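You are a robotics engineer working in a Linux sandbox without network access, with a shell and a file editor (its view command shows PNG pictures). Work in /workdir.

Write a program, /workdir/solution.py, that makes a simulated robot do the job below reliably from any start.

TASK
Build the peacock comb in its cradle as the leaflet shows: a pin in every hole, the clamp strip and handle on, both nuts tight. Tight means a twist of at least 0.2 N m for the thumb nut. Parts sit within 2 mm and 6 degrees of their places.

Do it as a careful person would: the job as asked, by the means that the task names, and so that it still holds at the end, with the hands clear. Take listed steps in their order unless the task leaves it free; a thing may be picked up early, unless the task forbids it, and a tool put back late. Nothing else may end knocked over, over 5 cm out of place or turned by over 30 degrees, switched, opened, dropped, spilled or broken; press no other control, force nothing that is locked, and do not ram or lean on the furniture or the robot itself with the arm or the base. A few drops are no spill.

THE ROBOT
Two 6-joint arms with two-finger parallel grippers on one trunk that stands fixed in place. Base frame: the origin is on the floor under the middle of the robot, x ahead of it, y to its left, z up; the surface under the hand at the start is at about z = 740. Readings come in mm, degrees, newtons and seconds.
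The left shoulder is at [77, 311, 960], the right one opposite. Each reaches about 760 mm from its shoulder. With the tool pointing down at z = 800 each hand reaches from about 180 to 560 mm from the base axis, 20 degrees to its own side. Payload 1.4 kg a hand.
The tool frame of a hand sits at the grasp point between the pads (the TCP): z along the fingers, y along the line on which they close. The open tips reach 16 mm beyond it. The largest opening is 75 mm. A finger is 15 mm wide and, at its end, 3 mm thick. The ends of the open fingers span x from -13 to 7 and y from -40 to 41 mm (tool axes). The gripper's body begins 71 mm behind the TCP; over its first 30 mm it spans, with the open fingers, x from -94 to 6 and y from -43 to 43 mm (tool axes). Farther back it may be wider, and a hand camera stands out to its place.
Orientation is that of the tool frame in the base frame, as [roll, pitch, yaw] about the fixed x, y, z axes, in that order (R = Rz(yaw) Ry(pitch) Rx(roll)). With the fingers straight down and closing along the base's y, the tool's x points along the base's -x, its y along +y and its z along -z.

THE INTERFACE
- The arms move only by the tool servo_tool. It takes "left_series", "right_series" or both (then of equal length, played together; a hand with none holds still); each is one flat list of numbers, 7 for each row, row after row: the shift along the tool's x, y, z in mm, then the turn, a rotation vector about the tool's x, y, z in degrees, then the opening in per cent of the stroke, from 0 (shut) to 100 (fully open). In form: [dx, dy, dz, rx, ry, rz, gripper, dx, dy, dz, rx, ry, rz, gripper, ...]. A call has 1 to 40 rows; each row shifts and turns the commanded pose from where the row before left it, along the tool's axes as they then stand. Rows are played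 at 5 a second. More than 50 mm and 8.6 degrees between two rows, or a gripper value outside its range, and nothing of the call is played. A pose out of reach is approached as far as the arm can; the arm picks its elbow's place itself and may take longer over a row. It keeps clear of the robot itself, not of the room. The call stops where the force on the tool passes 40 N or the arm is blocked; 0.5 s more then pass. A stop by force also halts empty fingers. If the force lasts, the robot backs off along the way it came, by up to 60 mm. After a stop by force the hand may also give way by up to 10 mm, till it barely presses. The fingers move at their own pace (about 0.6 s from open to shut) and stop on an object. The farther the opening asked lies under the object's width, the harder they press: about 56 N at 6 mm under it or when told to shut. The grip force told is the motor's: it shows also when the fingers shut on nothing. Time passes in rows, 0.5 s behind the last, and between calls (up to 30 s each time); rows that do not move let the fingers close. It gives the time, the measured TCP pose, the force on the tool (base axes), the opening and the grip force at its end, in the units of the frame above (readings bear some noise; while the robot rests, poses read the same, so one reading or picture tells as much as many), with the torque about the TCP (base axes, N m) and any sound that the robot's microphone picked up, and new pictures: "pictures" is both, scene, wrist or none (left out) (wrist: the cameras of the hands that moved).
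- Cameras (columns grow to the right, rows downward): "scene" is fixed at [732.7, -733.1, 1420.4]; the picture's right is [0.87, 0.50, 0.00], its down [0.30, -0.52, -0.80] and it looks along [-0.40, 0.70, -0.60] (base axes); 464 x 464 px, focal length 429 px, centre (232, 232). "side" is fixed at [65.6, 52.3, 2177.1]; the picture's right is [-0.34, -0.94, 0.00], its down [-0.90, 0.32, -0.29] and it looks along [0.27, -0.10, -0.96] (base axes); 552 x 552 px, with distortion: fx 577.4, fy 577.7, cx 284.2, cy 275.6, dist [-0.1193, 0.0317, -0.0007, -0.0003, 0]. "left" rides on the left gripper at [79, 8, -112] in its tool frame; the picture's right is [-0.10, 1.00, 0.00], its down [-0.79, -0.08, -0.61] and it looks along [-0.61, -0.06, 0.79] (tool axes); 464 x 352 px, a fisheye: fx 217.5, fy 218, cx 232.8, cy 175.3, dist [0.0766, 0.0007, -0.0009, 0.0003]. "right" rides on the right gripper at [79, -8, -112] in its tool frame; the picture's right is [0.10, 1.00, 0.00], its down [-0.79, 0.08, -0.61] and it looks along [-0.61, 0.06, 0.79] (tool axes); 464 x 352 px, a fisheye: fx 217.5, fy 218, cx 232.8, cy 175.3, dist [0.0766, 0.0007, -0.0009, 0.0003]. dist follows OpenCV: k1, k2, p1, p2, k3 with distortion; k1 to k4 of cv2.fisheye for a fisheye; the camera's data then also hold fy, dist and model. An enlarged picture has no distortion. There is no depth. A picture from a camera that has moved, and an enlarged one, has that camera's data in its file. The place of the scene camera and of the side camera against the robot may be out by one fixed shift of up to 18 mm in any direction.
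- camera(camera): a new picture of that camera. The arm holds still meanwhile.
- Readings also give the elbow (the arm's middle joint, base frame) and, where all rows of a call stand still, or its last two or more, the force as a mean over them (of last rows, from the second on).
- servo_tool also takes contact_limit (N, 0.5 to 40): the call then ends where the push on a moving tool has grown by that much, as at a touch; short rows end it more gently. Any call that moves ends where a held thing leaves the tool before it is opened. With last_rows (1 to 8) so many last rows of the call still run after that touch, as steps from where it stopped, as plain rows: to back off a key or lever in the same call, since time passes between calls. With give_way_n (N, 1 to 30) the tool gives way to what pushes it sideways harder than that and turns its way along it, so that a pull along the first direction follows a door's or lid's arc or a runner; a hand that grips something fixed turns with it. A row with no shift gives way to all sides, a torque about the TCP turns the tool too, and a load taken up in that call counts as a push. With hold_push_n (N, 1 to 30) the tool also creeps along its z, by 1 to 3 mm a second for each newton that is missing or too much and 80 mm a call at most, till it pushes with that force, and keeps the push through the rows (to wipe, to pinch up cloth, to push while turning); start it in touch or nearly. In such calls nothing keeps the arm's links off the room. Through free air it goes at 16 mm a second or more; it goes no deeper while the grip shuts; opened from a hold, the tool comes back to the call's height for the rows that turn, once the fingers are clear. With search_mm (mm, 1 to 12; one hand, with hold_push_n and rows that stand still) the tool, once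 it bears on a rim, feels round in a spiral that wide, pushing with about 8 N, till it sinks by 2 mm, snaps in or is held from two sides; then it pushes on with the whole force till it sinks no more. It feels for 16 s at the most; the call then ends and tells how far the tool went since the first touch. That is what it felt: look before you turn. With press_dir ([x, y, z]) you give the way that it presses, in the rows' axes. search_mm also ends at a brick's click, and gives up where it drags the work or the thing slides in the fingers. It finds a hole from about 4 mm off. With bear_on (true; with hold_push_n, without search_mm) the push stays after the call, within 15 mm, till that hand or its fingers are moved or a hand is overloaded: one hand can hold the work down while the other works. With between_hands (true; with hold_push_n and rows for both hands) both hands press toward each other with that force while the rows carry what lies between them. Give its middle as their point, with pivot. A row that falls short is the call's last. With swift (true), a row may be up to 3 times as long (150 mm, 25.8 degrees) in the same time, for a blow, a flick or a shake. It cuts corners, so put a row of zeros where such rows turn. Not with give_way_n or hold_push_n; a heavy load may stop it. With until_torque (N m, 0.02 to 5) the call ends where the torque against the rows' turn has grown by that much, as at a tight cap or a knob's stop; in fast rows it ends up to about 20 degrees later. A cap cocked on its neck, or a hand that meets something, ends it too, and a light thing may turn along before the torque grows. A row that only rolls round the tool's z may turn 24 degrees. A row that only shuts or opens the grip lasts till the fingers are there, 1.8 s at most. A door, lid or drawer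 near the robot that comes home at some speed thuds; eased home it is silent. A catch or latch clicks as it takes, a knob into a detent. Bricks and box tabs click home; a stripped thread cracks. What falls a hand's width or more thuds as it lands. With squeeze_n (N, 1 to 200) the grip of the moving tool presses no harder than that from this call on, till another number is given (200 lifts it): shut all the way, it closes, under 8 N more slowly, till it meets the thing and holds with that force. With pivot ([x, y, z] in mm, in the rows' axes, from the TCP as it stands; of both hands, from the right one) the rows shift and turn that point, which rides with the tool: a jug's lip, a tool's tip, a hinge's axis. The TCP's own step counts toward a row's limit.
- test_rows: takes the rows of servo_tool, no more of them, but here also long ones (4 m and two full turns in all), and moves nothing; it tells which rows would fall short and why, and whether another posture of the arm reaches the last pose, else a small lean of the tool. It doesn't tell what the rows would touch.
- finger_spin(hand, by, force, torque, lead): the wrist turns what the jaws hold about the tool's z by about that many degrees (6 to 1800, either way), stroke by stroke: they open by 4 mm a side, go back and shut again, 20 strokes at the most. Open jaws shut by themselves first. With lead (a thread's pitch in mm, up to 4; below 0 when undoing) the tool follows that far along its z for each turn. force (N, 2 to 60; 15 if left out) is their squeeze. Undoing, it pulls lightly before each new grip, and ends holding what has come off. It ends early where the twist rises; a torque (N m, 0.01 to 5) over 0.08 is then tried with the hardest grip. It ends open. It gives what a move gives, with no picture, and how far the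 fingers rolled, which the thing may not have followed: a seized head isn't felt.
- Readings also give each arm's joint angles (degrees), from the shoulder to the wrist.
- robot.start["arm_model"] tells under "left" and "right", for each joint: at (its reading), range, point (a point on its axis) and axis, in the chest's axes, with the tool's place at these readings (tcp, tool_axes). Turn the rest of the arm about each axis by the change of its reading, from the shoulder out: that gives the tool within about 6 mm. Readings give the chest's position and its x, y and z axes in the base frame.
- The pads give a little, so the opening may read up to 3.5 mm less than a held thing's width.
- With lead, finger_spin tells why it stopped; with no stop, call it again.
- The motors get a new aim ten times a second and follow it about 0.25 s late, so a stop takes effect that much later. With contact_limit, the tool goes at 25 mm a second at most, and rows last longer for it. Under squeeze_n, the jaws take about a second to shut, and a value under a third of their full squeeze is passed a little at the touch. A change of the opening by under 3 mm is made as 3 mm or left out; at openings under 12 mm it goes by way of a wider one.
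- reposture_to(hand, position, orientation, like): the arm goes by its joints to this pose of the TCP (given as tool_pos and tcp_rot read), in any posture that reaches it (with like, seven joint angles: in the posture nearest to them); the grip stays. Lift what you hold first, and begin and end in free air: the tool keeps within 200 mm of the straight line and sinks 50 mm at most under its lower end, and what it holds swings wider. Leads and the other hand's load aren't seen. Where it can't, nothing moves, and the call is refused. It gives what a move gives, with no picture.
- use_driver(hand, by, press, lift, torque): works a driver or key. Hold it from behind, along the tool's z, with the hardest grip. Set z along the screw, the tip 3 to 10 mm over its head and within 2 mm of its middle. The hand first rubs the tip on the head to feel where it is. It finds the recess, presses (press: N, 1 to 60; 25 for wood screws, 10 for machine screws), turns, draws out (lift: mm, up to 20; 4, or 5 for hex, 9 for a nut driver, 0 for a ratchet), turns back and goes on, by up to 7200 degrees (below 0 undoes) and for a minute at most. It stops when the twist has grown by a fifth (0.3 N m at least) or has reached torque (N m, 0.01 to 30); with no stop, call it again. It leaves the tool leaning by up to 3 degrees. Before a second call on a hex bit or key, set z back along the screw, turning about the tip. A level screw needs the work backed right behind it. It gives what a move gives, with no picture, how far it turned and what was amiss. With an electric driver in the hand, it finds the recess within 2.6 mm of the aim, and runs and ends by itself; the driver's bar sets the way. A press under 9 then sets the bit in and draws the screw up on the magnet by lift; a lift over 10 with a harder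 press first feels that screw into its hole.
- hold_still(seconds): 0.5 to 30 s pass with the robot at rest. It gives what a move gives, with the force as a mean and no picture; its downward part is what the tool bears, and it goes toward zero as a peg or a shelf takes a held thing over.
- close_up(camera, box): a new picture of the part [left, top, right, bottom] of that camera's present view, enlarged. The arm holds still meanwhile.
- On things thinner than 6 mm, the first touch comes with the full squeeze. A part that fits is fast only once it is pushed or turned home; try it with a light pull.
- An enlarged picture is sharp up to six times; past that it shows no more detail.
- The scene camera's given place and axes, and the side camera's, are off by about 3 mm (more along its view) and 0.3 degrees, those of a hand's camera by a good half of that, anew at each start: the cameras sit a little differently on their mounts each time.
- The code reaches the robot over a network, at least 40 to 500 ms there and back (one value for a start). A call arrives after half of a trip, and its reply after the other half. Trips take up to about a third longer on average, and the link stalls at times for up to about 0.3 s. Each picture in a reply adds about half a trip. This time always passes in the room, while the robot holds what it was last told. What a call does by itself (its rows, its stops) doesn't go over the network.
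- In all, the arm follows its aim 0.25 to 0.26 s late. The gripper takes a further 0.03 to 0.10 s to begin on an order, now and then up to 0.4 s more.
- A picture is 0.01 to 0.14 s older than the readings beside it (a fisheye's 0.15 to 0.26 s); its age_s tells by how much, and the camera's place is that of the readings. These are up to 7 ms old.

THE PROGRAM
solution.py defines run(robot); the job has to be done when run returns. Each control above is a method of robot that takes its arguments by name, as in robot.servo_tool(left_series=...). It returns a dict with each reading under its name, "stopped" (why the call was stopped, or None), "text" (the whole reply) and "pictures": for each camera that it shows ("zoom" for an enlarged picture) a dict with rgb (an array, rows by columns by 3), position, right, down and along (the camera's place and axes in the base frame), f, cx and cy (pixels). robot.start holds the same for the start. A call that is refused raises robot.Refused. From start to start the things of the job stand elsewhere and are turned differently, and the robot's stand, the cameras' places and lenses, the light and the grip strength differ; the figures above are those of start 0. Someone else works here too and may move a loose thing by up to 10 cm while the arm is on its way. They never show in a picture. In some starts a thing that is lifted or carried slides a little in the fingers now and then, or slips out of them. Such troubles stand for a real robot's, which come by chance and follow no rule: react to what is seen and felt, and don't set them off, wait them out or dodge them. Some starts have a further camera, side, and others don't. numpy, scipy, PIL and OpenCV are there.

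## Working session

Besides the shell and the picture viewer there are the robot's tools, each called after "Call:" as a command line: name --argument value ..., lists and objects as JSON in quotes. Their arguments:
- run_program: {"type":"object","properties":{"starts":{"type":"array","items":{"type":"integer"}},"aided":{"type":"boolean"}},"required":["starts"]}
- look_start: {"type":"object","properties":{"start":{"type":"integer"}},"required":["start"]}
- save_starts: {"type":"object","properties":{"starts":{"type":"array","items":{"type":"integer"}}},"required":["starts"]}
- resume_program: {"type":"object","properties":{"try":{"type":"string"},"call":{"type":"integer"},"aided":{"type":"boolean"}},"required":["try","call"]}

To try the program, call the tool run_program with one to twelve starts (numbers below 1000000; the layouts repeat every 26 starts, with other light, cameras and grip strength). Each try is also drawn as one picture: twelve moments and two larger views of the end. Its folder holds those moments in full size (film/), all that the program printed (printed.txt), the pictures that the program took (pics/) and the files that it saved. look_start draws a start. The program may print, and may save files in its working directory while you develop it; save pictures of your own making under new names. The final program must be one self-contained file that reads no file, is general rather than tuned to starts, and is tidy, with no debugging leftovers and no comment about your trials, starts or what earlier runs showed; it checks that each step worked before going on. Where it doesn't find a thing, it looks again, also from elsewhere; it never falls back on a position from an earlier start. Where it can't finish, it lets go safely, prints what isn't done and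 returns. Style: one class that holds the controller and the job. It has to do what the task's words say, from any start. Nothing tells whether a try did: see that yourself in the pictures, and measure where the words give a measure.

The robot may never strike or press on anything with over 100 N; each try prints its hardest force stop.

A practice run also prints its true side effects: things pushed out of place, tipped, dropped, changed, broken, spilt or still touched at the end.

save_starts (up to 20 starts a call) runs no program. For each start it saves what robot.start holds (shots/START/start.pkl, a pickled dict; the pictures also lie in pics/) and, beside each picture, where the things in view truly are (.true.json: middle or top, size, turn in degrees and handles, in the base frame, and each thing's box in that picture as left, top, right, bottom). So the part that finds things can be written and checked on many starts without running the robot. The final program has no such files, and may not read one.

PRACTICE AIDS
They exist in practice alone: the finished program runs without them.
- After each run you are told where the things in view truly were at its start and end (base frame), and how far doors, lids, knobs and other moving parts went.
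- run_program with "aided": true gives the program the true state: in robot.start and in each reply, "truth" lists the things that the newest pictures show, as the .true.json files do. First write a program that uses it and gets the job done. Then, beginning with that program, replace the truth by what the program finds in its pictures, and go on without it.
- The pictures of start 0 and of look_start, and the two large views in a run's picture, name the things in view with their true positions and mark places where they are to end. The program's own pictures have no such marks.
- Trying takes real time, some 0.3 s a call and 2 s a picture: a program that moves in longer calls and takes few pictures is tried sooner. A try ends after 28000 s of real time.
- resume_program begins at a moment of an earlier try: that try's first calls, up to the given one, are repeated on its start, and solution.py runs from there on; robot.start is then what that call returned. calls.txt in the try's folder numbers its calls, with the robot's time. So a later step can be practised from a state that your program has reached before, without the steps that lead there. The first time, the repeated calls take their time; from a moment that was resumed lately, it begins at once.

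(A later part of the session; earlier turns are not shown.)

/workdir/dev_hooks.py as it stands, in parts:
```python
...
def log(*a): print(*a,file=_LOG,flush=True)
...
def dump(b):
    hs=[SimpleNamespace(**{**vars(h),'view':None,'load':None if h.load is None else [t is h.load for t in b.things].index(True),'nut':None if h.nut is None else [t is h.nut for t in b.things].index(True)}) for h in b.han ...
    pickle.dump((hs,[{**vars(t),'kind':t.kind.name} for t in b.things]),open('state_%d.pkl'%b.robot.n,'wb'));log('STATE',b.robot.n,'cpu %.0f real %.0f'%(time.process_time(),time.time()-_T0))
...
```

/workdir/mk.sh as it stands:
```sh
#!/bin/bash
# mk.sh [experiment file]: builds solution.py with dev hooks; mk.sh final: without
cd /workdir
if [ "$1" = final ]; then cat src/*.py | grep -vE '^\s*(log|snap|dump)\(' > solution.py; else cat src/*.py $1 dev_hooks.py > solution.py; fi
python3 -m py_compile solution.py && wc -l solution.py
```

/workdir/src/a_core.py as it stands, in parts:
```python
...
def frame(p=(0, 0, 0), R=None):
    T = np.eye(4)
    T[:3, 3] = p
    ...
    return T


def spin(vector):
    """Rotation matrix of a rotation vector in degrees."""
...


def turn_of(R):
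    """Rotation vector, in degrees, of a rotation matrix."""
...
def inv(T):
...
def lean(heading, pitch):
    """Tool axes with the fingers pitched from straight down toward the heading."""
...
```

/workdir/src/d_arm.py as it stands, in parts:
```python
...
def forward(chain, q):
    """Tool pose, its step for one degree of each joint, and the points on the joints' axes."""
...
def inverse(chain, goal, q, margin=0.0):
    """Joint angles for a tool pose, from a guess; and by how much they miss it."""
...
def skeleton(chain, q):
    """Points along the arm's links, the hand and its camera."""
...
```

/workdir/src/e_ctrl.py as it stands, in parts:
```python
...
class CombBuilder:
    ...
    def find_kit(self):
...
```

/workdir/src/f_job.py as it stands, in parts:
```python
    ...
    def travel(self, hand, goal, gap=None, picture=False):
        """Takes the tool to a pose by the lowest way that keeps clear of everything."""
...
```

View /workdir/runs/025_start0/film.png

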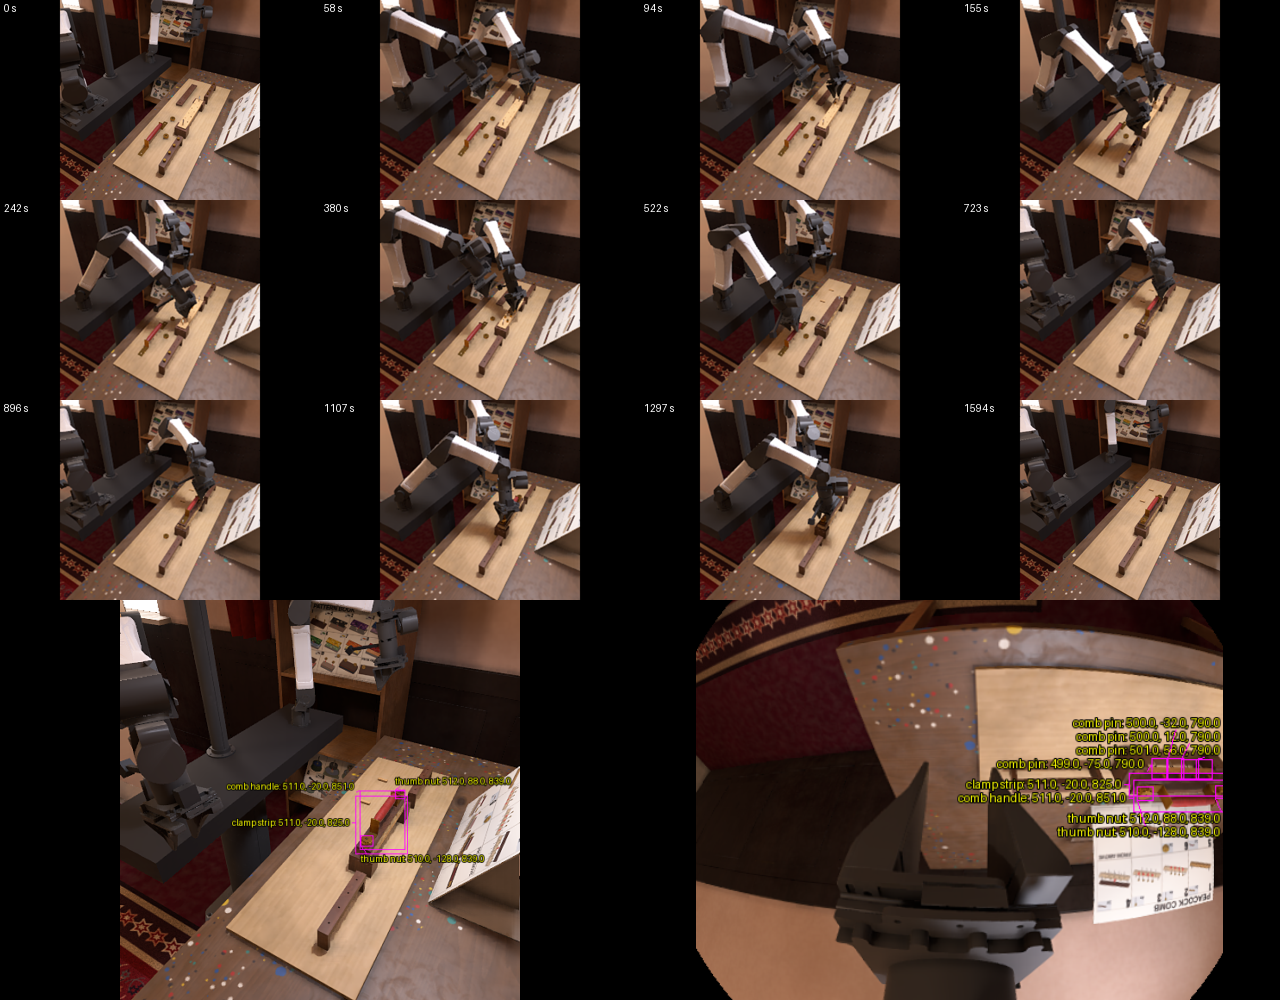

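```bash
cd /workdir; cat > exp/e11.py <<'E'


def run(robot):
    b=CombBuilder(robot);b.find_kit();h=b.hands[0]
    b.travel(h,h.to_kit@frame((400,100,930),lean(-25,25)))
    rng=np.random.default_rng(1);out=[]
    while len(out)<260:
        p=np.array([rng.uniform(200,380),rng.uniform(-150,450),rng.uniform(750,900)])
        R=spin(Z*rng.uniform(-70,50))@spin(-Y*rng.uniform(10,80))@np.diag([-1.,1,-1])@spin(Z*rng.uniform(-150,150))
        q,m=inverse(h.chain,frame(p,R),h.q,3)
        if m>0.5 or skeleton(h.chain,q)[12:,0].min()>200: continue
        path=[h.q+(q-h.q)*k/36 for k in range(1,37)];A=h.aim;rows=[]
        for x in path:
            T=forward(h.chain,x)[0];D=inv(A)@T;rows+=[*D[:3,3],*turn_of(D[:3,:3]),100];A=T
        try: r=robot._r.test_rows(left_series=[float(v) for v in rows])
        except robot.Refused as e: log('REF',e);continue
        out.append((np.array(path),r['text']))
        if len(out)<6: log(r['text'])
    pickle.dump((h.chain,out),open('probe.pkl','wb'))
E
./mk.sh exp/e11.py; ls runs/025_start0/ | grep -E "strip|nut" | tr '\n' ' '; grep -n -B3 -A3 "wide \[" runs/025_start0/dev.txt | cut -c1-200
```

```text
1553 solution.py
v058_clamp_strip.jpg v060_thumb_nut.jpg v061_thumb_nut.jpg v062_clamp_strip.jpg v063_clamp_strip.jpg v064_clamp_strip.jpg v065_clamp_strip.jpg v066_clamp_strip.jpg v067_clamp_strip.jpg v068_clamp_strip.jpg v076_thumb_nut.jpg v077_thumb_nut.jpg v078_thumb_nut.jpg v079_thumb_nut.jpg v080_thumb_nut.jpg v081_thumb_nut.jpg v082_thumb_nut.jpg v083_thumb_nut.jpg v084_thumb_nut.jpg v085_thumb_nut.jpg v086_thumb_nut.jpg v087_thumb_nut.jpg v088_thumb_nut.jpg v089_thumb_nut.jpg v090_thumb_nut.jpg v091_thumb_nut.jpg v092_thumb_nut.jpg v093_thumb_nut.jpg v094_thumb_nut.jpg v095_thumb_nut.jpg v096_thumb_nut.jpg v097_thumb_nut.jpg v098_thumb_nut.jpg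 v099_thumb_nut.jpg v100_thumb_nut.jpg v101_thumb_nut.jpg v102_thumb_nut.jpg v103_thumb_nut.jpg v104_thumb_nut.jpg v105_thumb_nut.jpg v106_thumb_nut.jpg v107_thumb_nut.jpg v108_thumb_nut.jpg v109_thumb_nut.jpg v110_thumb_nut.jpg v111_thumb_nut.jpg v112_thumb_nut.jpg v113_thumb_nut.jpg v114_thumb_nut.jpg v115_thumb_nut.jpg v116_thumb_nut.jpg v117_thumb_nut.jpg v118_thumb_nut.jpg v119_thumb_nut.jpg v120_thumb_nut.jpg v121_thumb_nut.jpg v122_thumb_nut.jpg v123_thumb_nut.jpg v124_thumb_nut.jpg v125_thumb_nut.jpg v126_thumb_nut.jpg v127_thumb_nut.jpg 4-   travel room 20.0
5-#2 r t8 rows 7 at [-219.9 -418.8 1001.3] err [-0.2  0.8  1.3 -0.1 -0.2  0.1] dq [  2.7  -9.1  11.  -15.4  -6.1  13.2] F [1.0, -1.1, 1.9] [0.0, 0.06, 0.05] gap 75.1 0.0
6-   travel room 20.0
7:   look#3 l wide [-2.16  0.89 -1.33  1.02  0.37 -0.85] found 0.74 n 669 
8-#3 l t14 rows 21 at [-132.5  121.6  935.1] err [-2.5  1.6 -4.9  1.5  0.8 -0.7] dq [ 63.3  23.9 -13.  -11.5   5.2  20.8] F [-2.5, 1.8, -1.4] [-0.03, 0.03, -0.01] gap 75.1 0.2
9-   travel room 20.0
10:   look#4 l wide [ 1.98  0.62 -1.59  0.29  0.03  0.17] found 0.68 n 663 
11-#4 l t19 rows 8 at [-148.9   31.9  879.2] err [ 1.1  1.9 -0.8  0.3  0.1  0.3] dq [ 11.7  20.3 -18.2   6.4  -0.7   0.5] F [-3.7, 3.4, -0.8] [-0.02, -0.03, 0.01] gap 75.1 0.0
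12-   look#5 l zoom [-0.09 -0.01 -0.14  0.01  0.   -0.01] found 0.86 n 58 
13-   look#6 l zoom [ 0.08 -0.07  0.06  0.01  0.02  0.06] found 0.75 n 138 
14-fingers [ 1.51  1.14 -1.37  0.16 -0.39 -0.06] 0.538378188788144
15-   travel room 20.0
16:   look#7 l wide [-1.07 -0.25  0.48  0.15  0.14 -0.12] found 0.69 n 674 
17-#7 l t24 rows 14 at [-128.3  119.7  963.7] err [-0.8  0.8 -0.6  0.3  0.3  0. ] dq [-14.5 -38.8  39.5 -32.2  -9.4 -12.4] F [1.9, -1.4, 0.6] [0.02, 0.01, 0.01] gap 75.1 0.0
18-   travel room 20.0
19:   look#8 r wide [-3.69 -3.11  0.17  0.92  1.66 -2.55] found 0.72 n 657 
20-#8 r t30 rows 19 at [-133.  -124.2  937.8] err [-3.  -4.2 -2.2  0.8  2.1 -2.8] dq [ 57.7  19.6  -7.4 -13.    5.5  20.6] F [-2.5, -1.4, -2.2] [0.03, 0.01, 0.04] gap 75.1 0.0
21-   travel room 20.0
22-   travel room 20.0
23-#9 l t37 rows 20 at [-218.1  460.3 1001.1] err [ 0.9 -0.1  1.1  0.2 -0.5 -0.1] dq [-61.1  -3.8 -10.   36.9   4.3  -8.4] F [0.0, -0.7, -1.0] [0.0, -0.05, 0.02] gap 75.1 0.0
24:   look#10 r wide [-1.17 -0.63 -1.12 -0.18  0.02  0.03] found 0.64 n 694 
25-#10 r t40 rows 8 at [-151.8  -31.3  880.4] err [-1.8 -1.3  0.4 -0.3 -0.1  0.3] dq [ 14.4  18.5 -13.    3.    1.2  -1.9] F [-1.8, -2.3, -1.1] [-0.01, -0.02, -0.02] gap 75.1 0.2
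26-   look#11 r zoom [ 0.26 -0.05  0.19 -0.    0.07  0.03] found 0.57 n 103 
27-   look#12 r zoom [-0.1  -0.01 -0.16  0.02  0.   -0.01] found 0.90 n 70 
28-fingers [ 0.67  0.63  0.1  -0.06 -0.39 -0.09] 0.5334712974154834
29-   travel room 20.0
30:   look#13 r wide [-1.99 -1.16 -0.68 -0.13  0.43  0.08] found 0.68 n 681 
31-#13 r t46 rows 13 at [-126.6 -116.7  963.8] err [-0.6 -1.   0.7 -0.   0.6 -0.3] dq [-17.1 -35.7  32.5 -27.2 -13.4 -17.6] F [1.4, 1.0, 1.4] [-0.02, 0.04, -0.04] gap 75.1 0.1
32-STATE 13 cpu 6 real 23
33-   sits 126.84636376341263 -1.7999999999999545 0.0
34-PLAN pin direct left 0.8822535741127281 [ 0.57 -0.15 -0.81] [ 0.51 -0.29 -0.81] [-11.   77.  808.8]
35-   travel room 20.0
36:   look#14 l wide [ 2.82  0.74  1.78 -0.4  -0.35  0.03] found 0.72 n 796 
37-#14 l t53 rows 17 at [ 19.  201.  868.2] err [ 4.7 -0.5  3.1 -0.4 -0.7 -0. ] dq [ 46.   32.   -2.8 -51.4   4.8  20.3] F [-2.0, 0.7, 0.1] [-0.01, 0.03, -0.05] gap 25.9 0.1
38-   look#15 l zoom [ 0.11 -0.26 -0.05 -0.04 -0.02  0.  ] found 0.59 n 461 
39-   measure pin [ 20.51 199.71 806.8 ] [ 0. -0.  1.] moved [ 0.51 -0.29 -0.2   0.03  0.03  0.  ] found 0.51 n 146 1
40-   snap 1 pin
41:   look#16 l wide [ 0.11 -0.06 -0.2  -0.07 -0.    0.  ] found 0.63 n 772 
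42-#16 l t56 rows 2 at [ 13.8 201.6 838.6] err [-1.1  0.4 -2.3 -0.   0.7 -0.1] dq [ 0.2  2.3  2.8 -4.2  0.4  0. ] F [0.9, -0.1, 1.1] [-0.03, 0.03, -0.06] gap 25.9 0.0
43-   look#17 l zoom [ 0.05 -0.17 -0.12 -0.03  0.02  0.01] found 0.46 n 421 
44-   measure pin [ 20.89 199.62 806.76] [ 0. -0.  1.] moved [ 0.38 -0.09 -0.05  0.16  0.11 -0.  ] found 0.45 n 158 1
45-   snap 2 pin
46-#18 l t58 rows 3 at [ 15.  201.2 825.9] err [-0.3  0.1  0.  -0.2  0.3 -0.1] dq [ 0.2  1.4  1.3 -3.2  0.4  0. ] F [-0.2, 0.6, 2.0] [-0.03, 0.07, -0.03] gap 25.9 0.1
47-#19 l t60 rows 0 at [ 15.2 200.6 825.8] err [ 0.2 -0.6 -0.1  0.1 -0.2 -0. ] dq  F [-0.2, 0.6, 2.3] [-0.01, 0.11, -0.02] gap 10.3 56.0
48:   look#20 l wide [ 0.1   0.28  0.08 -0.01  0.04 -0.02] found 0.66 n 715 
49-   grip [ 5.94  0.38 18.65] [-0.59 -0.   -0.81]
50-#21 l t64 rows 9 at [ 14.  201.8 887.9] err [-1.   1.  -3.5  0.2  0.5  0.1] dq [-0.  -6.1 -7.  13.1 -0.  -0. ] F [-0.1, -0.7, -2.1] [-0.01, -0.05, 0.0] gap 10.3 56.1
51-   travel room 13.0
52:   look#22 l wide [-0.17 -0.58  0.25  0.09 -0.05 -0.1 ] found 0.70 n 799 
53-#22 l t68 rows 13 at [-17.1  79.6 890.8] err [-0.7 -0.2 -1.6  0.3  0.2 -0.1] dq [14.6  2.7 -5.   1.5 -0.6 -0.3] F [0.3, 1.2, 1.2] [0.01, 0.07, -0.06] gap 10.3 56.1
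54-   travel room 20.0
55:   look#23 r wide [-0.28 -0.31 -0.02  0.01 -0.02  0.09] found 0.65 n 672 
56-#23 r t71 rows 6 at [-136.8  -37.5  967.4] err [ 0.2  1.2 -1.9 -0.1  0.3  0.3] dq [13.5  5.7 -6.7 -1.4  8.  10.5] F [-1.4, -3.1, -0.2] [-0.03, 0.04, 0.03] gap 75.1 0.0
57-   look#24 l zoom [-0.1  -0.16  0.07  0.01  0.01 -0.02] found 0.63 n 274 
58-   look#25 r zoom [-0.32  0.01 -0.07  0.03 -0.08  0.02] found 0.60 n 571 
--
62-   miss 7.505780015481885
63-#26 l t74 rows 2 at [-15.7  78.8 882.3] err [-1.3  0.2 -1.1  0.   0.5  0.1] dq [ 0.   1.1  0.  -1.1  0.  -0.9] F [-1.2, 1.3, 0.3] [0.01, 0.07, 0.03] gap 10.3 55.6
64-#27 l t76 rows 1 at [-14.9  79.  882.8] err [-0.5  0.5 -0.1  0.2  0.1 -0.2] dq [ 0.   0.   0.  -0.4  0.  -0.5] F [0.4, -0.1, -0.8] [0.06, 0.04, 0.02] gap 10.3 56.2
65:   look#28 l wide [-0.38  0.16 -0.46  0.06  0.04  0.05] found 0.70 n 780 
66-   look#29 l zoom [-0.2   0.15 -0.21  0.01  0.02 -0.01] found 0.63 n 298 
67-   look#30 r zoom [ 0.02 -0.15 -0.09 -0.03 -0.04 -0.04] found 0.60 n 600 
68-   measure pin [-10.2   76.32 863.51] [ 0.01 -0.02  1.  ] moved [-0.05  0.08 -0.25  0.28  0.23  0.  ] found 0.35 n 283 2
--
70-   grip [ 6.02 -0.1  18.65] [-0.59  0.   -0.81]
71-   miss 1.9249613780834978
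72-#31 l t79 rows 1 at [-14.7  78.5 883.5] err [-0.6  0.2 -0.3  0.1  0.1 -0.1] dq [ 0.   0.  -0.3  0.   0.   0.4] F [-1.8, 0.8, -0.6] [0.03, 0.02, -0.04] gap 10.3 56.1
73:   look#32 l wide [ 0.21 -0.02  0.09  0.03 -0.04  0.02] found 0.70 n 773 
74-   look#33 l zoom [ 0.03  0.07  0.06  0.01 -0.01 -0.01] found 0.66 n 304 
75-   look#34 r zoom [-0.16  0.   -0.02 -0.02  0.02  0.02] found 0.62 n 602 
76-   measure pin [ -9.27  75.56 864.77] [ 0.01 -0.01  1.  ] moved [ 0.25 -0.08  0.15 -0.08  0.02  0.  ] found 0.35 n 281 2
77-   snap 5 pin
78-   grip [ 5.72 -0.04 18.67] [-0.59  0.   -0.81]
79-   miss 0.9060523425493355
80:   look#35 l wide [ 0.29 -0.33  0.54 -0.06 -0.01  0.03] found 0.67 n 811 
81-#35 l t84 rows 5 at [-15.9  79.5 872.1] err [ 0.6 -0.3  2.8 -0.2 -0.3 -0. ] dq [0.  1.7 0.  0.  0.  0. ] F [-1.1, 0.5, 0.1] [0.01, 0.01, 0.01] gap 10.3 55.5
82-   look#36 l zoom [ 0.26 -0.24  0.31 -0.01  0.01  0.01] found 0.50 n 366 
83-   look#37 r zoom [ 0.12 -0.05  0.09 -0.03  0.    0.03] found 0.50 n 654 
--
85-   snap 6 pin
86-   grip [ 5.5  -0.17 18.59] [-0.59  0.   -0.81]
87-   entered 1.3883423047343695 -5.076167844246925
88:   look#38 l wide [-0.26  0.4   0.65  0.04  0.07  0.05] found 0.68 n 757 
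89-#38 l t89 rows 12 at [-16.5  80.8 827.9] err [ 0.   0.4  0.8 -0.1 -0.1 -0.1] dq [ -0.1   2.6   7.9 -12.6   0.1   1.2] F [0.0, 0.3, 2.7] [0.05, 0.06, -0.04] gap 10.3 56.5
90-   look#39 l zoom [ 0.18 -0.19  0.17  0.02  0.06 -0.02] found 0.51 n 362 
91-   look#40 r zoom [ 0.07 -0.08  0.19 -0.02 -0.    0.03] found 0.45 n 489 
--
93-   snap 7 pin
94-   grip [ 5.76 -0.13 18.35] [-0.58  0.01 -0.82]
95-#41 l t92 rows 0 at [-16.2  80.7 828.4] err [ 0.2 -0.   0.5 -0.1 -0.   0. ] dq  F [1.0, -0.8, 1.2] [0.01, 0.06, -0.01] gap 26.3 0.0
96:   look#42 l wide [ 0.19  0.03  0.06 -0.02 -0.02  0.07] found 0.67 n 824 
97-#42 l t94 rows 3 at [-16.   80.8 866.8] err [ 0.2  0.  -1.6  0.1  0.1 -0. ] dq [-0.  -3.8 -3.9  7.7 -0.  -0. ] F [-0.3, 0.7, -1.5] [-0.04, -0.04, 0.02] gap 26.3 0.1
98-   look#43 l zoom [ 0.   -0.24  0.03 -0.04 -0.01  0.04] found 0.42 n 405 
99-   look#44 r zoom [ 0.1  -0.08  0.08 -0.02  0.    0.01] found 0.51 n 630 
--
104-   sits 211.28653530218153 -1.7999999999999545 0.0
105-PLAN pin direct left 0.8936015160288737 [ 0.57 -0.15 -0.81] [ 0.51 -0.29 -0.81] [-11.   33.  808.8]
106-   travel room 20.0
107:   look#45 l wide [-0.    0.25  0.04 -0.14 -0.05  0.1 ] found 0.73 n 775 
108-#45 l t101 rows 12 at [ 13.6 243.2 864.7] err [-0.8 -0.3 -0.4 -0.1 -0.1  0.2] dq [-20.3  -4.6   7.9  -2.9  -2.8  -4.1] F [-1.0, 0.5, 2.2] [-0.01, 0.04, -0.01] gap 26.3 0.1
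109-   look#46 l zoom [ 0.08  0.01 -0.09 -0.03 -0.07  0.01] found 0.84 n 337 
110-   measure pin [ 20.69 241.88 806.76] [ 0. -0.  1.] moved [ 0.69 -0.12 -0.24  0.07  0.07  0.  ] found 0.47 n 151 1
111-   snap 9 pin
112:   look#47 l wide [-0.19  0.06  0.07  0.    0.    0.03] found 0.67 n 721 
113-#47 l t104 rows 2 at [ 14.1 243.2 840.6] err [-1.  -0.1 -0.3 -0.1 -0.   0.1] dq [-0.   2.8  1.7 -4.2 -0.  -0.3] F [0.5, 0.4, 0.8] [-0.01, 0.06, 0.05] gap 26.3 0.1
114-   look#48 l zoom [ 0.07  0.01 -0.13 -0.02  0.01  0.01] found 0.71 n 267 
115-   measure pin [ 20.99 241.79 806.7 ] [ 0. -0.  1.] moved [ 0.31 -0.09 -0.06  0.07  0.13  0.  ] found 0.47 n 158 1
--
117-#49 l t107 rows 3 at [ 15.8 243.  826.6] err [ 0.4 -0.3  0.8 -0.2 -0.1  0.1] dq [ 0.   2.   0.6 -2.4  0.  -0.1] F [0.5, 0.3, 1.2] [0.03, 0.06, -0.01] gap 26.3 0.0
118-#50 l t108 rows 1 at [ 15.3 243.2 824.8] err [-0.1 -0.1 -0.1 -0.   0.   0. ] dq [ 0.   0.2  0.   0.   0.  -0.2] F [-1.6, 0.3, 1.8] [-0.02, 0.04, 0.04] gap 26.3 0.0
119-#51 l t110 rows 0 at [ 15.4 243.  824.5] err [ 0.1 -0.1 -0.2 -0.   0.  -0. ] dq  F [-2.4, 1.1, 0.4] [-0.02, -0.01, 0.0] gap 10.3 56.0
120:   look#52 l wide [-0.39 -0.27 -0.1  -0.04  0.03 -0.03] found 0.70 n 687 
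121-   grip [ 5.1   0.49 17.62] [-0.59 -0.   -0.81]
122-#53 l t114 rows 9 at [ 13.7 242.9 888.3] err [-1.2 -0.1 -1.8  0.1  0.6 -0.1] dq [-0.  -6.4 -6.9 13.3 -0.  -0. ] F [-0.6, -0.4, -1.3] [0.03, -0.03, 0.01] gap 10.3 56.1
123-   travel room 15.5
124-   travel room 20.0
125-#54 r t120 rows 22 at [-221.  -419.1 1001.7] err [-1.2  0.5  1.7 -0.2 -0.3 -0. ] dq [-67.9  -8.2  -4.7  37.1   0.  -13.9] F [-0.5, 0.9, -2.6] [-0.01, -0.03, -0.03] gap 75.1 0.1
126:   look#55 l wide [ 0.6  -0.6   0.07  0.18 -0.06 -0.03] found 0.69 n 693 
127-#55 l t125 rows 16 at [-16.5  35.7 889.6] err [ 0.1  0.1 -1.5  0.4  0.2 -0.2] dq [ 25.1   9.3 -15.    4.6   5.6   8.5] F [1.9, -0.1, 1.4] [0.01, 0.07, -0.02] gap 10.3 55.7
128-   travel room 20.0
129:   look#56 r wide [ 0.25 -0.21 -0.31  0.    0.05  0.03] found 0.65 n 671 
130-#56 r t131 rows 20 at [-137.4  -82.4  967.6] err [-0.4  0.3 -1.8  0.   0.4  0.1] dq [ 61.1   3.4  10.  -36.5  -4.1   8.6] F [0.1, 0.2, 1.3] [-0.02, 0.04, 0.01] gap 75.1 0.1
131-   look#57 l zoom [ 0.02 -0.01  0.06  0.02  0.02 -0.01] found 0.64 n 222 
132-   look#58 r zoom [ 0.26 -0.16  0.05 -0.02 -0.03 -0.03] found 0.61 n 519 
--
135-   grip [ 4.92 -0.   16.9 ] [-0.59  0.01 -0.81]
136-   miss 7.5865994221612025
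137-#59 l t134 rows 2 at [-13.7  34.1 882.7] err [ 0.3 -0.3  1.1 -0.1 -0.1 -0.1] dq [ 0.   1.1  0.  -1.1  0.  -0.6] F [-1.5, 1.1, 0.0] [-0.02, 0.06, -0.03] gap 10.3 56.5
138:   look#60 l wide [ 0.05 -0.17  0.13  0.02 -0.02  0.07] found 0.68 n 705 
139-   look#61 l zoom [ 0.05 -0.    0.04 -0.    0.01  0.  ] found 0.62 n 231 
140-   look#62 r zoom [ 0.18 -0.13  0.02 -0.03 -0.01 -0.02] found 0.62 n 533 
141-   measure pin [ -8.85  31.26 865.45] [ 0.01 -0.01  1.  ] moved [ 0.03 -0.    0.05  0.04 -0.23 -0.  ] found 0.34 n 269 2
142-   snap 12 pin
143-   grip [ 4.87  0.02 16.88] [-0.59  0.   -0.81]
144-   miss 0.7640103439495702
145:   look#63 l wide [-0.04  0.06  0.11  0.05 -0.01  0.  ] found 0.65 n 735 
146-#63 l t138 rows 5 at [-15.3  35.1 868.9] err [ 0.5 -0.5  1.6 -0.2 -0.2  0. ] dq [0.  1.7 0.  0.  0.  0. ] F [0.0, 0.8, 0.0] [0.06, 0.04, 0.01] gap 10.3 56.2
147-   look#64 l zoom [ 0.08 -0.    0.    0.01  0.03 -0.01] found 0.54 n 286 
148-   look#65 r zoom [ 0.1  -0.07  0.07 -0.01 -0.   -0.  ] found 0.58 n 574 
--
150-   snap 13 pin
151-   grip [ 5.04 -0.   16.75] [-0.59 -0.01 -0.81]
152-   entered 1.4097339429883597 -6.585333134488792
153:   look#66 l wide [-0.14  0.24 -0.02  0.09  0.05 -0.01] found 0.62 n 686 
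154-#66 l t144 rows 11 at [-15.8  36.5 826.1] err [ 0.1  0.5  0.8  0.1 -0.1 -0.1] dq [ -0.2   2.1   8.  -12.2  -0.4   1. ] F [-0.9, -1.0, 0.7] [0.08, 0.08, 0.01] gap 10.3 56.2
155-   look#67 l zoom [-0.04 -0.   -0.01  0.03  0.02 -0.02] found 0.55 n 240 
156-   look#68 r zoom [ 0.19 -0.17  0.01 -0.04 -0.02 -0.03] found 0.50 n 446 
--
158-   snap 14 pin
159-   grip [ 5.08 -0.06 16.67] [-0.59  0.   -0.81]
160-#69 l t146 rows 0 at [-15.8  35.9 826.6] err [-0.  -0.6  0.5 -0.2  0.1  0.2] dq  F [-0.2, -0.6, 2.2] [0.07, -0.03, -0.04] gap 26.3 0.1
161:   look#70 l wide [ 0.14 -0.53  0.11 -0.03 -0.07  0.02] found 0.63 n 736 
162-#70 l t149 rows 3 at [-15.1  37.1 865.2] err [ 0.5  0.9 -1.4  0.   0.1  0.1] dq [-0.1 -3.5 -3.9  7.4 -0.1 -0.1] F [0.3, -0.1, -1.4] [0.01, -0.04, 0.03] gap 26.3 0.0
163-   look#71 l zoom [ 0.04 -0.   -0.    0.03  0.03 -0.03] found 0.66 n 277 
164-   look#72 r zoom [ 0.1  -0.15 -0.03 -0.03 -0.   -0.03] found 0.55 n 550 
--
169-   sits 191.52545522723605 -1.7999999999999545 0.0
170-PLAN pin direct right 0.8918943081226365 [ 0.57  0.15 -0.81] [ 0.51  0.29 -0.81] [-11.  -11.  808.8]
171-   travel room 20.0
172:   look#73 r wide [ 1.12  0.5   0.58  0.18 -0.22 -0.08] found 0.66 n 809 
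173-#73 r t155 rows 10 at [  16.6 -201.8  868.3] err [ 2.3 -0.3  3.2  0.1 -0.7 -0.2] dq [-20.9  27.9 -11.2 -16.4   6.    7.2] F [-1.8, -0.5, 0.1] [0.0, 0.03, 0.05] gap 26.1 0.0
174-   look#74 r zoom [-0.07  0.12 -0.08  0.01 -0.1  -0.01] found 0.55 n 471 
175-   measure pin [  20.59 -199.75  806.88] [0. 0. 1.] moved [ 0.59  0.25 -0.12 -0.03  0.05  0.  ] found 0.48 n 146 1
176-   snap 16 pin
177:   look#75 r wide [ 0.14  0.24 -0.1   0.03  0.   -0.04] found 0.57 n 760 
178-#75 r t158 rows 2 at [  14.3 -200.8  841.3] err [-0.7  0.4  0.3  0.1 -0.  -0. ] dq [ 0.1  2.9  2.1 -4.2 -0.  -0. ] F [-0.2, -0.6, 1.0] [0.05, 0.02, -0.01] gap 26.1 0.1
< truncated lines 168-959 >
....5  0.6  0.4  0.  -0.3  0.1] dq [  1.4   6.  -11.2  16.8  10.6  41.6] F [-2.9, -3.2, 0.0] [-0.01, 0.0, 0.04] gap 24.7 56.2
1139-STROKE 129.90389503803394 [ 0.01 -0.03 -0.01] z 835.6525834671713
1140-#563 r t1245 rows 0 at [  -2.1 -106.5  856.4] err [-0.1 -0.1  0.3 -0.   0.  -0. ] dq  F [-4.0, -1.6, -0.1] [0.03, -0.08, 0.02] gap 37.6 0.2
1141:   look#564 r wide [-0.21  0.59  0.31 -0.03 -0.04  0.05] found 0.69 n 390 
1142-#564 r t1252 rows 26 at [   0.7 -112.4  856.1] err [ 0.6  0.1  0.8  0.1 -0.2 -0.1] dq [  -5.3    0.5   -0.6    0.   -40.8 -131.7] F [-4.1, -0.6, 0.1] [-0.05, -0.01, -0.01] gap 37.6 0.0
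1143-   look#565 r zoom [-0.12  0.19  0.02  0.01  0.    0.01] found 0.85 n 41 UNSURE
1144-   measure thumb nut [   0.05 -109.15  835.39] [ 0. -0.  1.] moved [-0.3  -0.02  0.1   0.12  0.04 -0.  ] found 0.31 n 197 1
--
1150-#570 r t1266 rows 8 at [  -1.3 -106.8  856. ] err [ 1.3 -0.2  0.2 -0.1 -0.5  0.2] dq [  1.4   6.  -11.3  16.9  10.5  41.8] F [-3.9, -2.0, 0.2] [-0.08, 0.05, 0.08] gap 24.1 55.7
1151-STROKE 129.80540038215761 [0.   0.05 0.03] z 835.3396004799567
1152-#571 r t1268 rows 0 at [  -2.6 -107.2  856. ] err [-1.3 -0.5  0.  -0.2  0.4 -0.3] dq  F [-4.3, -1.8, -1.3] [0.03, -0.08, 0.03] gap 38.2 0.1
1153:   look#572 r wide [-0.18  0.54  0.34  0.   -0.03  0.05] found 0.70 n 383 
1154-#572 r t1275 rows 26 at [   0.3 -112.6  856.2] err [ 0.5 -0.1  1.2  0.1 -0.1 -0.2] dq [  -5.2    0.4   -0.5   -0.4  -40.9 -133.3] F [-5.2, -1.5, -0.3] [-0.02, -0.05, -0.06] gap 38.2 0.1
1155-   look#573 r zoom [-0.05  0.22  0.01  0.01 -0.    0.  ] found 0.82 n 44 UNSURE
1156-   measure thumb nut [  -0.23 -109.24  835.03] [0. 0. 1.] moved [-0.28 -0.09  0.05 -0.01  0.01  0.  ] found 0.34 n 192 1
--
1161-#577 r t1287 rows 8 at [  -1.4 -106.3  855.5] err [ 1.5  0.7  0.3 -0.2 -0.3  0.2] dq [  1.3   6.  -11.1  16.7  10.6  41.6] F [-4.0, -2.5, 0.3] [0.09, 0.03, 0.02] gap 24.7 56.2
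1162-STROKE 129.76772106672337 [-0.01 -0.01 -0.03] z 835.0049510504846
1163-#578 r t1289 rows 0 at [  -1.2 -106.1  855.6] err [ 0.1  0.2  0.2  0.  -0.   0.1] dq  F [0.0, 0.4, 0.8] [0.04, 0.03, 0.04] gap 37.6 0.0
1164:   look#579 r wide [-0.29  0.18  0.57 -0.02 -0.09  0.03] found 0.70 n 386 
1165-#579 r t1296 rows 26 at [   0.1 -112.6  855.5] err [ 0.5  0.   0.8 -0.2 -0.2 -0.3] dq [  -5.3    0.1    0.    -0.1  -40.8 -131.6] F [-4.7, -1.4, -0.6] [-0.06, -0.03, -0.03] gap 37.6 0.0
1166-   look#580 r zoom [0.04 0.2  0.03 0.01 0.02 0.01] found 0.87 n 44 UNSURE
1167-   measure thumb nut [   0.34 -109.17  834.58] [-0. -0.  1.] moved [ 0.56  0.07 -0.06  0.03 -0.02 -0.  ] found 0.28 n 190 1
--
1172-#584 r t1308 rows 8 at [  -1.7 -106.5  855. ] err [ 1.5  0.9  0.2 -0.  -0.3  0.1] dq [  1.3   5.9 -11.1  16.7  10.6  41.9] F [-3.7, -1.6, 0.9] [-0.03, 0.06, 0.0] gap 24.7 56.3
1173-STROKE 129.92946495437587 [ 0.03 -0.02 -0.05] z 834.61353183488
1174-#585 r t1310 rows 0 at [  -1.7 -106.5  855.1] err [-0.   0.   0.1 -0.   0.   0. ] dq  F [-3.3, -1.4, -0.2] [0.04, -0.05, -0.01] gap 37.6 0.0
1175:   look#586 r wide [-0.25  0.38  0.16 -0.02 -0.05  0.03] found 0.70 n 386 
1176-#586 r t1317 rows 26 at [   0.2 -113.5  855.2] err [ 0.1 -0.9  0.9  0.  -0.1 -0.1] dq [  -5.1    0.2   -0.2   -0.2  -40.4 -131.7] F [-4.5, -1.4, -0.1] [-0.03, -0.01, -0.01] gap 37.6 0.2
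1177-   look#587 r zoom [ 0.04  0.18 -0.06  0.01  0.    0.01] found 0.85 n 41 UNSURE
1178-   measure thumb nut [   0.36 -109.06  834.25] [-0. -0.  1.] moved [ 0.02  0.11 -0.    0.01 -0.15  0.  ] found 0.27 n 190 1
--
1185-#593 r t1332 rows 8 at [  -1.5 -106.6  853.1] err [ 1.3  0.4  0.5 -0.2 -0.3  0.4] dq [  1.5   5.8 -10.8  16.4  11.   42.2] F [-3.5, -1.8, -0.3] [0.02, 0.02, 0.05] gap 24.1 56.1
1186-STROKE 129.63706309124316 [-0.02 -0.04  0.  ] z 834.2516950413358
1187-#594 r t1334 rows 0 at [  -1.5 -106.8  853.3] err [ 0.  -0.2  0.2 -0.1 -0.   0.1] dq  F [0.6, -1.0, 0.4] [-0.03, 0.02, 0.04] gap 38.2 0.1
1188:   look#595 r wide [-0.25  0.32  0.26 -0.02 -0.04  0.04] found 0.69 n 391 
1189-#595 r t1342 rows 26 at [   0.1 -112.8  854.4] err [-0.  -0.4  0.4  0.   0.  -0.3] dq [  -5.2    0.7   -1.4    1.   -40.8 -131.7] F [-4.9, -1.5, 0.2] [-0.04, -0.03, -0.05] gap 38.2 0.1
1190-   look#596 r zoom [-0.01  0.15 -0.    0.01  0.   -0.01] found 0.85 n 43 UNSURE
1191-   measure thumb nut [   0.13 -109.11  833.93] [ 0. -0.  1.] moved [-0.23 -0.05  0.03  0.14  0.02 -0.  ] found 0.35 n 190 1
--
1196-#600 r t1354 rows 8 at [  -1.6 -106.6  854.2] err [ 1.3  0.6  0.2 -0.2 -0.3  0.4] dq [  1.5   5.7 -10.7  16.2  11.   41.9] F [-3.5, -3.8, 0.5] [0.11, -0.01, 0.01] gap 24.5 55.8
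1197-STROKE 129.64941536194686 [-0.04 -0.03 -0.04] z 833.9085019677605
1198-#601 r t1355 rows 0 at [  -1.5 -106.5  854.4] err [ 0.1  0.1  0.1  0.  -0.1  0. ] dq  F [1.3, 0.4, 0.2] [-0.02, -0.02, 0.02] gap 38.5 0.1
1199:   look#602 r wide [-0.29  0.17  0.33 -0.02 -0.07  0.02] found 0.69 n 391 
1200-#602 r t1362 rows 26 at [   0.5 -113.1  853.7] err [ 0.6 -0.6  0.1  0.1 -0.2  0.1] dq [  -5.2    0.6   -0.8    0.6  -40.6 -131.4] F [-4.7, -0.9, -0.6] [0.0, -0.03, -0.02] gap 38.5 0.0
1201-   look#603 r zoom [ 0.02 -0.01  0.08  0.    0.01 -0.01] found 0.82 n 44 UNSURE
1202-   measure thumb nut [   0.54 -108.96  833.5 ] [-0. -0.  1.] moved [ 0.41  0.15 -0.05  0.16 -0.03 -0.  ] found 0.31 n 189 1
--
1207-#607 r t1374 rows 8 at [  -1.9 -106.5  853.5] err [ 1.   0.9  0.3 -0.  -0.4  0.3] dq [  1.3   6.1 -11.5  17.   10.6  41.8] F [-3.3, -2.9, 0.4] [0.01, 0.01, 0.03] gap 24.7 56.2
1208-STROKE 129.72079998141265 [ 0.01 -0.01 -0.02] z 833.5225950656518
1209-#608 r t1376 rows 0 at [  -2.5 -106.7  853.4] err [-0.6 -0.3 -0.2 -0.1  0.3  0. ] dq  F [-3.2, -2.0, 0.5] [0.02, -0.04, 0.06] gap 37.6 0.0
1210:   look#609 r wide [-0.29  0.24  0.23  0.01 -0.05 -0.  ] found 0.70 n 391 
1211-#609 r t1383 rows 26 at [   0.9 -112.3  854.2] err [ 0.6 -0.   1.   0.  -0.1 -0.2] dq [  -5.3    0.5   -0.9    0.3  -40.7 -131.5] F [-5.1, -0.6, -1.3] [-0.03, -0.01, -0.04] gap 37.6 0.0
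1212-   look#610 r zoom [ 0.03  0.09  0.06  0.   -0.   -0.02] found 0.80 n 43 UNSURE
1213-   measure thumb nut [   0.17 -109.09  833.19] [-0. -0.  1.] moved [-0.37 -0.13  0.02  0.1  -0.02 -0.  ] found 0.32 n 189 1
--
1220-#616 r t1399 rows 8 at [  -0.7 -107.4  853. ] err [ 2.1 -0.8  0.8 -0.1 -0.2  0.2] dq [  1.5   5.7 -10.7  16.5  10.7  41.9] F [-0.1, -0.9, -0.6] [-0.01, 0.04, 0.05] gap 24.3 56.4
1221-STROKE 129.82481904280675 [0.01 0.06 0.  ] z 833.174595975087
1222-#617 r t1400 rows 0 at [  -0.7 -107.   852.9] err [ 0.   0.4 -0.1  0.  -0.1 -0.2] dq  F [1.3, -0.5, -0.9] [-0.01, 0.0, 0.03] gap 38.3 0.1
1223:   look#618 r wide [ 0.03  0.23  0.21 -0.03 -0.08  0.  ] found 0.70 n 394 
1224-#618 r t1408 rows 26 at [   0.3 -112.9  853.3] err [ 0.4 -0.4  0.4  0.1 -0.1 -0.2] dq [  -5.1    0.3   -0.5    0.2  -40.7 -132.7] F [-4.5, -1.3, -0.8] [-0.01, -0.04, -0.05] gap 38.3 0.1
1225-   look#619 r zoom [ 0.06 -0.05  0.07 -0.01 -0.01 -0.03] found 0.82 n 44 UNSURE
1226-   measure thumb nut [   0.16 -109.01  832.86] [ 0. -0.  1.] moved [-0.01  0.08  0.04  0.01  0.02 -0.  ] found 0.33 n 189 1
--
1241-#633 r t1435 rows 2 at [  -1.2 -106.6  853. ] err [ 1.5  0.6  0.5 -0.1 -0.2  0.2] dq [ 0.2  1.9 -3.5  5.4  2.  11.1] F [-0.7, -2.0, 0.6] [0.08, -0.08, 0.05] gap 24.3 56.4
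1242-STROKE 129.8468576027593 [-0.03 -0.01 -0.03 -0.05  0.   -0.03 -0.01  0.01 -0.05 -0.02 -0.01  0.    0.  ] z 832.8347367202143
1243-#634 r t1436 rows 0 at [  -1.2 -106.3  853.1] err [ 0.   0.2  0.1  0.1 -0.1 -0.2] dq  F [-0.4, -0.2, 0.2] [0.02, 0.0, 0.03] gap 38.3 0.0
1244:   look#635 r wide [-0.41  0.4   0.33 -0.04 -0.04  0.03] found 0.70 n 390 
1245-#635 r t1444 rows 26 at [   0.1 -112.3  853.7] err [ 0.2  0.1  1.2  0.2 -0.2  0. ] dq [  -5.2    0.3   -0.4    0.2  -40.6 -131.8] F [-4.9, -1.3, -0.8] [-0.04, -0.02, -0.03] gap 38.3 0.1
1246-   look#636 r zoom [-0.03  0.15  0.03  0.01  0.   -0.01] found 0.75 n 45 UNSURE
1247:   wide [   0.12 -105.7   830.8 ] found 0.34 for 0.22
1248-   measure thumb nut [   0.12 -105.7   830.8 ] [ 0.05 -0.04  1.  ] moved [-0.04  3.31 -1.68  2.22  2.65 -0.02] found 0.34 n 183 1
1249-   snap 124 thumb nut
1250-#637 r t1446 rows 2 at [  -0.4 -110.2  852.1] err [ 0.1 -0.5  0.4 -0.2 -0.1  0.1] dq [ 0.   0.3  0.   0.  -1.1 -1. ] F [-1.6, -0.4, -0.7] [-0.01, 0.0, -0.07] gap 38.3 0.0
--
1263-#650 r t1471 rows 2 at [  -1.2 -106.6  851.8] err [ 2.  -1.8  0.5 -0.2 -0.2  0.3] dq [ 0.6  2.  -3.7  5.6  2.6 11.6] F [-0.6, -2.5, 0.1] [0.27, -0.13, 0.12] gap 24.7 56.1
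1264-STROKE 119.69063416630769 [ 0.01 -0.03  0.07 -0.02  0.02  0.01  0.05  0.03  0.07  0.05  0.11  0.07] z 831.6360628229025
1265-#651 r t1472 rows 0 at [  -1.6 -104.9  851.5] err [-0.3  1.7 -0.3  0.2 -0.1 -0.4] dq  F [-1.9, -1.0, -0.4] [-0.01, -0.04, 0.06] gap 37.6 0.0
1266:   look#652 r wide [-0.03  0.19  0.25 -0.03 -0.    0.05] found 0.67 n 399 
1267-#652 r t1479 rows 24 at [   0.8 -109.4  852.1] err [ 0.9 -0.3  0.8  0.2 -0.2 -0.1] dq [  -5.     2.7   -5.     6.3  -39.4 -120. ] F [-3.3, -1.3, 0.1] [-0.04, -0.01, -0.04] gap 37.6 0.0
1268-#653 r t1481 rows 0 at [  -0.  -109.6  852. ] err [-0.8 -0.2 -0.2 -0.   0.1  0.1] dq  F [-3.4, 0.5, -0.1] [-0.03, -0.01, -0.06] gap 37.6 0.1
1269:   look#654 r wide [ 0.2   0.37  0.04  0.02 -0.02  0.04] found 0.71 n 358 
1270-#654 r t1483 rows 3 at [  -0.2 -109.9  890.4] err [-0.1 -0.3 -1.6 -0.1  0.1 -0.1] dq [-0.  -1.2 -7.   8.2 -0.  -0. ] F [-0.7, 0.8, -1.9] [0.04, -0.06, -0.01] gap 37.6 0.2
1271-STATE 654 cpu 90 real 1324
1272-SWEEP left 4.950999427226874 27 [ 0.36  0.3  -0.88]
1273-   travel room 20.0
1274:   look#655 l wide [-0.16  0.5   0.26 -0.03 -0.06  0.09] found 0.76 n 437 
1275-#655 l t1492 rows 25 at [ -2.8 102.6 875.6] err [ 0.6 -1.6 -1.4 -0.2 -0.2 -0. ] dq [-13.8  34.8 -36.2  29.9  27.   68.3] F [2.0, -0.7, 2.1] [-0.01, 0.06, 0.02] gap 37.6 0.0
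1276:   look#656 l wide [-0.23 -0.39 -0.08 -0.02 -0.03 -0.02] found 0.74 n 448 
1277-#656 l t1495 rows 5 at [ -3.4 103.6 852.6] err [ 0.  -0.6  0.6 -0.2 -0.1  0.1] dq [-0.1  0.8  4.  -4.5  0.1 -0.1] F [0.8, -0.8, 0.7] [0.02, 0.05, 0.0] gap 37.6 0.0
1278-   look#657 l zoom [ 0.41 -0.07  0.19 -0.06  0.04 -0.06] found 0.67 n 49 UNSURE
1279-   measure thumb nut [  0.05 107.42 832.42] [-0. -0.  1.] moved [ 0.    0.32  0.03  0.26 -0.05 -0.  ] found 0.40 n 226 1
--
1287-#664 l t1509 rows 2 at [ -4.4 108.8 851.7] err [ 0.3 -0.3  0.  -0.2  0.1  2.4] dq [ -1.   -0.6   1.3  -1.7  -5.8 -11.7] F [2.4, -2.2, -0.5] [0.07, 0.01, 0.45] gap 24.7 56.2
1288-STROKE 57.605185793444676 [0.03 0.05 0.03 0.2  0.25 0.38] z 832.4062547138254
1289-#665 l t1510 rows 0 at [ -4.  109.  851.1] err [ 0.4  0.3 -0.6  0.1 -0.2 -2.1] dq  F [3.0, -2.1, -1.2] [0.01, 0.03, 0.08] gap 37.6 0.1
1290:   look#666 l wide [-0.44  0.21  0.08 -0.   -0.03  0.03] found 0.74 n 446 
1291-#666 l t1515 rows 12 at [ -4.  104.3 852.6] err [-0.6 -0.2  0.8 -0.1 -0.3 -0. ] dq [  4.1  10.9 -21.   27.6  23.2  62. ] F [-4.7, 2.6, -0.8] [-0.03, -0.02, -0.04] gap 37.6 0.1
1292-#667 l t1516 rows 0 at [ -4.2 104.4 852.7] err [-0.2  0.1  0.1  0.   0.  -0. ] dq  F [-3.6, 3.3, 0.3] [-0.05, 0.01, -0.03] gap 37.6 0.0
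1293:   look#668 l wide [-0.37 -0.29 -0.07 -0.03 -0.05 -0.05] found 0.76 n 427 
1294-#668 l t1519 rows 3 at [ -4.1 104.8 890.7] err [ 0.2  0.3 -2.   0.   0.1  0.1] dq [-0.1 -1.1 -7.1  8.2 -0.  -0.1] F [0.4, 0.3, -1.4] [0.02, -0.02, 0.05] gap 37.6 0.0
1295-SWEEP right 5.738034745393836 27 [ 0.03  0.37 -0.93]
1296-   travel room 20.0
1297:   look#669 r wide [ 0.27 -0.54  0.11 -0.01  0.   -0.06] found 0.70 n 362 
1298-#669 r t1524 rows 6 at [   0.7 -107.5  877.2] err [ 0.8  1.6  0.8  0.1 -0.1  0. ] dq [ 0.1  0.6  2.8 -3.1  0.1 -0.2] F [-0.1, -0.2, 1.5] [-0.01, 0.08, -0.02] gap 37.6 0.1
1299:   look#670 r wide [-0.21  0.36  0.54  0.02 -0.    0.02] found 0.68 n 387 
1300-#670 r t1527 rows 6 at [   0.  -108.5  852.4] err [ 0.1  0.6  1.1  0.2 -0.2 -0.1] dq [-0.1  0.8  4.5 -5.1  0.1 -0.1] F [0.3, 0.6, 0.5] [-0.01, 0.06, -0.02] gap 37.6 0.0
1301-   look#671 r zoom [-0.2   0.16  0.08  0.01 -0.    0.01] found 0.87 n 33 UNSURE
1302-   measure thumb nut [  -0.4  -106.24  830.83] [ 0. -0.  1.] moved [-0.52 -0.54 -0.48  0.07  0.02  0.  ] found 0.26 n 191 1
--
1312-#680 r t1545 rows 2 at [  -0.7 -108.1  852.5] err [ 2.9 -0.2  0.5 -0.  -0.5  2.3] dq [ 0.6 -0.3  0.4 -0.2  4.5 11.9] F [4.3, 0.7, -0.9] [-0.02, 0.09, 0.34] gap 23.9 55.8
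1313-STROKE 57.71687372398634 [0.14 0.2  0.19 0.11 0.23 0.29] z 831.0649846265751
1314-#681 r t1547 rows 0 at [  -0.6 -107.6  852.2] err [ 0.1  0.5 -0.3  0.1 -0.  -0. ] dq  F [0.5, 0.2, -0.7] [0.01, -0.01, 0.0] gap 38.0 0.0
1315:   look#682 r wide [-0.04  0.31  0.13 -0.03  0.   -0.01] found 0.69 n 394 
1316-#682 r t1552 rows 12 at [  -0.7 -110.3  851.4] err [-0.1 -0.7  0.5 -0.  -0.3 -0.1] dq [ -2.2   6.8 -12.6  19.  -17.8 -58.8] F [-4.9, -0.6, -0.2] [-0.01, -0.07, -0.04] gap 38.0 0.0
1317-#683 r t1553 rows 0 at [  -1.6 -110.5  851.2] err [-0.9 -0.3 -0.2 -0.   0.2  0.1] dq  F [-4.7, -0.1, -0.5] [-0.03, -0.06, -0.04] gap 38.0 0.0
1318:   look#684 r wide [ 0.02  0.18 -0.16  0.01  0.    0.04] found 0.72 n 369 
1319-#684 r t1556 rows 3 at [  -1.2 -110.6  889.8] err [ 0.5 -0.1 -1.4 -0.1  0.2 -0.1] dq [-0.  -1.3 -6.8  8.2 -0.  -0. ] F [-0.5, -0.7, -1.3] [0.01, -0.05, 0.02] gap 38.0 0.0
1320-SWEEP left 4.948751162442804 27 [ 0.36  0.3  -0.88]
1321-   travel room 18.1
1322:   look#685 l wide [ 0.02  0.09  0.15 -0.   -0.04 -0.  ] found 0.75 n 447 
1323-#685 l t1561 rows 6 at [ -3.  103.9 876.6] err [ 0.4 -0.6 -0.2  0.  -0.1 -0. ] dq [ 0.   1.   2.3 -2.6 -0.   0.1] F [1.0, 0.2, 1.0] [0.01, 0.08, -0.02] gap 37.6 0.1
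1324:   look#686 l wide [-0.08 -0.23 -0.15 -0.01 -0.04  0.  ] found 0.74 n 444 
1325-#686 l t1564 rows 5 at [ -3.4 104.2 853.2] err [ 0.  -0.4  1.3 -0.1 -0.2 -0. ] dq [-0.   0.7  4.4 -5.  -0.   0. ] F [-0.7, 0.0, 0.8] [-0.01, 0.05, -0.01] gap 37.6 0.0
1326-   look#687 l zoom [ 0.37 -0.09  0.15 -0.05  0.04 -0.06] found 0.68 n 49 UNSURE
1327-   measure thumb nut [ -0.14 107.62 832.38] [-0.  0.  1.] moved [-0.19  0.2   0.14 -0.04 -0.18  0.  ] found 0.38 n 226 1
--
1332-#691 l t1572 rows 2 at [ -1.5 107.3 852.7] err [ 3.2  0.7  0.  -0.7 -1.1  3. ] dq [ -0.5  -2.1   3.9  -5.   -4.4 -11.8] F [3.9, -3.9, 0.4] [0.08, 0.18, 0.56] gap 24.3 55.7
1333-STROKE 26.992658023349424 [0.21 0.16 0.49] z 832.3151796762642
1334-#692 l t1574 rows 0 at [ -3.1 107.9 851.8] err [-1.7  0.6 -0.9  0.7  0.5 -2.5] dq  F [2.1, -2.2, -0.1] [-0.05, -0.02, 0.08] gap 38.3 0.0
1335:   look#693 l wide [-0.34 -0.08  0.03 -0.03 -0.02  0.01] found 0.73 n 445 
1336-#693 l t1577 rows 5 at [ -3.6 104.3 852.2] err [ 0.  -0.5  0.3 -0.2 -0.1 -0. ] dq [  1.6   8.2 -15.7  20.3   8.7  32.2] F [-2.3, 2.3, 0.1] [-0.04, 0.01, -0.03] gap 38.3 0.0
1337-#694 l t1578 rows 0 at [ -3.6 104.4 852.3] err [-0.1  0.1  0.2  0.  -0.  -0. ] dq  F [-2.5, 1.5, 0.8] [-0.02, 0.0, -0.01] gap 38.3 0.0
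1338:   look#695 l wide [-0.15 -0.36  0.02 -0.03 -0.08 -0.05] found 0.77 n 427 
1339-#695 l t1581 rows 3 at [ -4.6 105.2 891.4] err [-0.8  0.7 -1.  -0.   0.   0. ] dq [-0.1 -1.1 -7.2  8.3 -0.  -0.1] F [-0.6, 0.1, -2.1] [-0.02, -0.05, -0.04] gap 38.3 0.0
1340-STATE 695 cpu 100 real 1377
1341-   travel room 17.5
```

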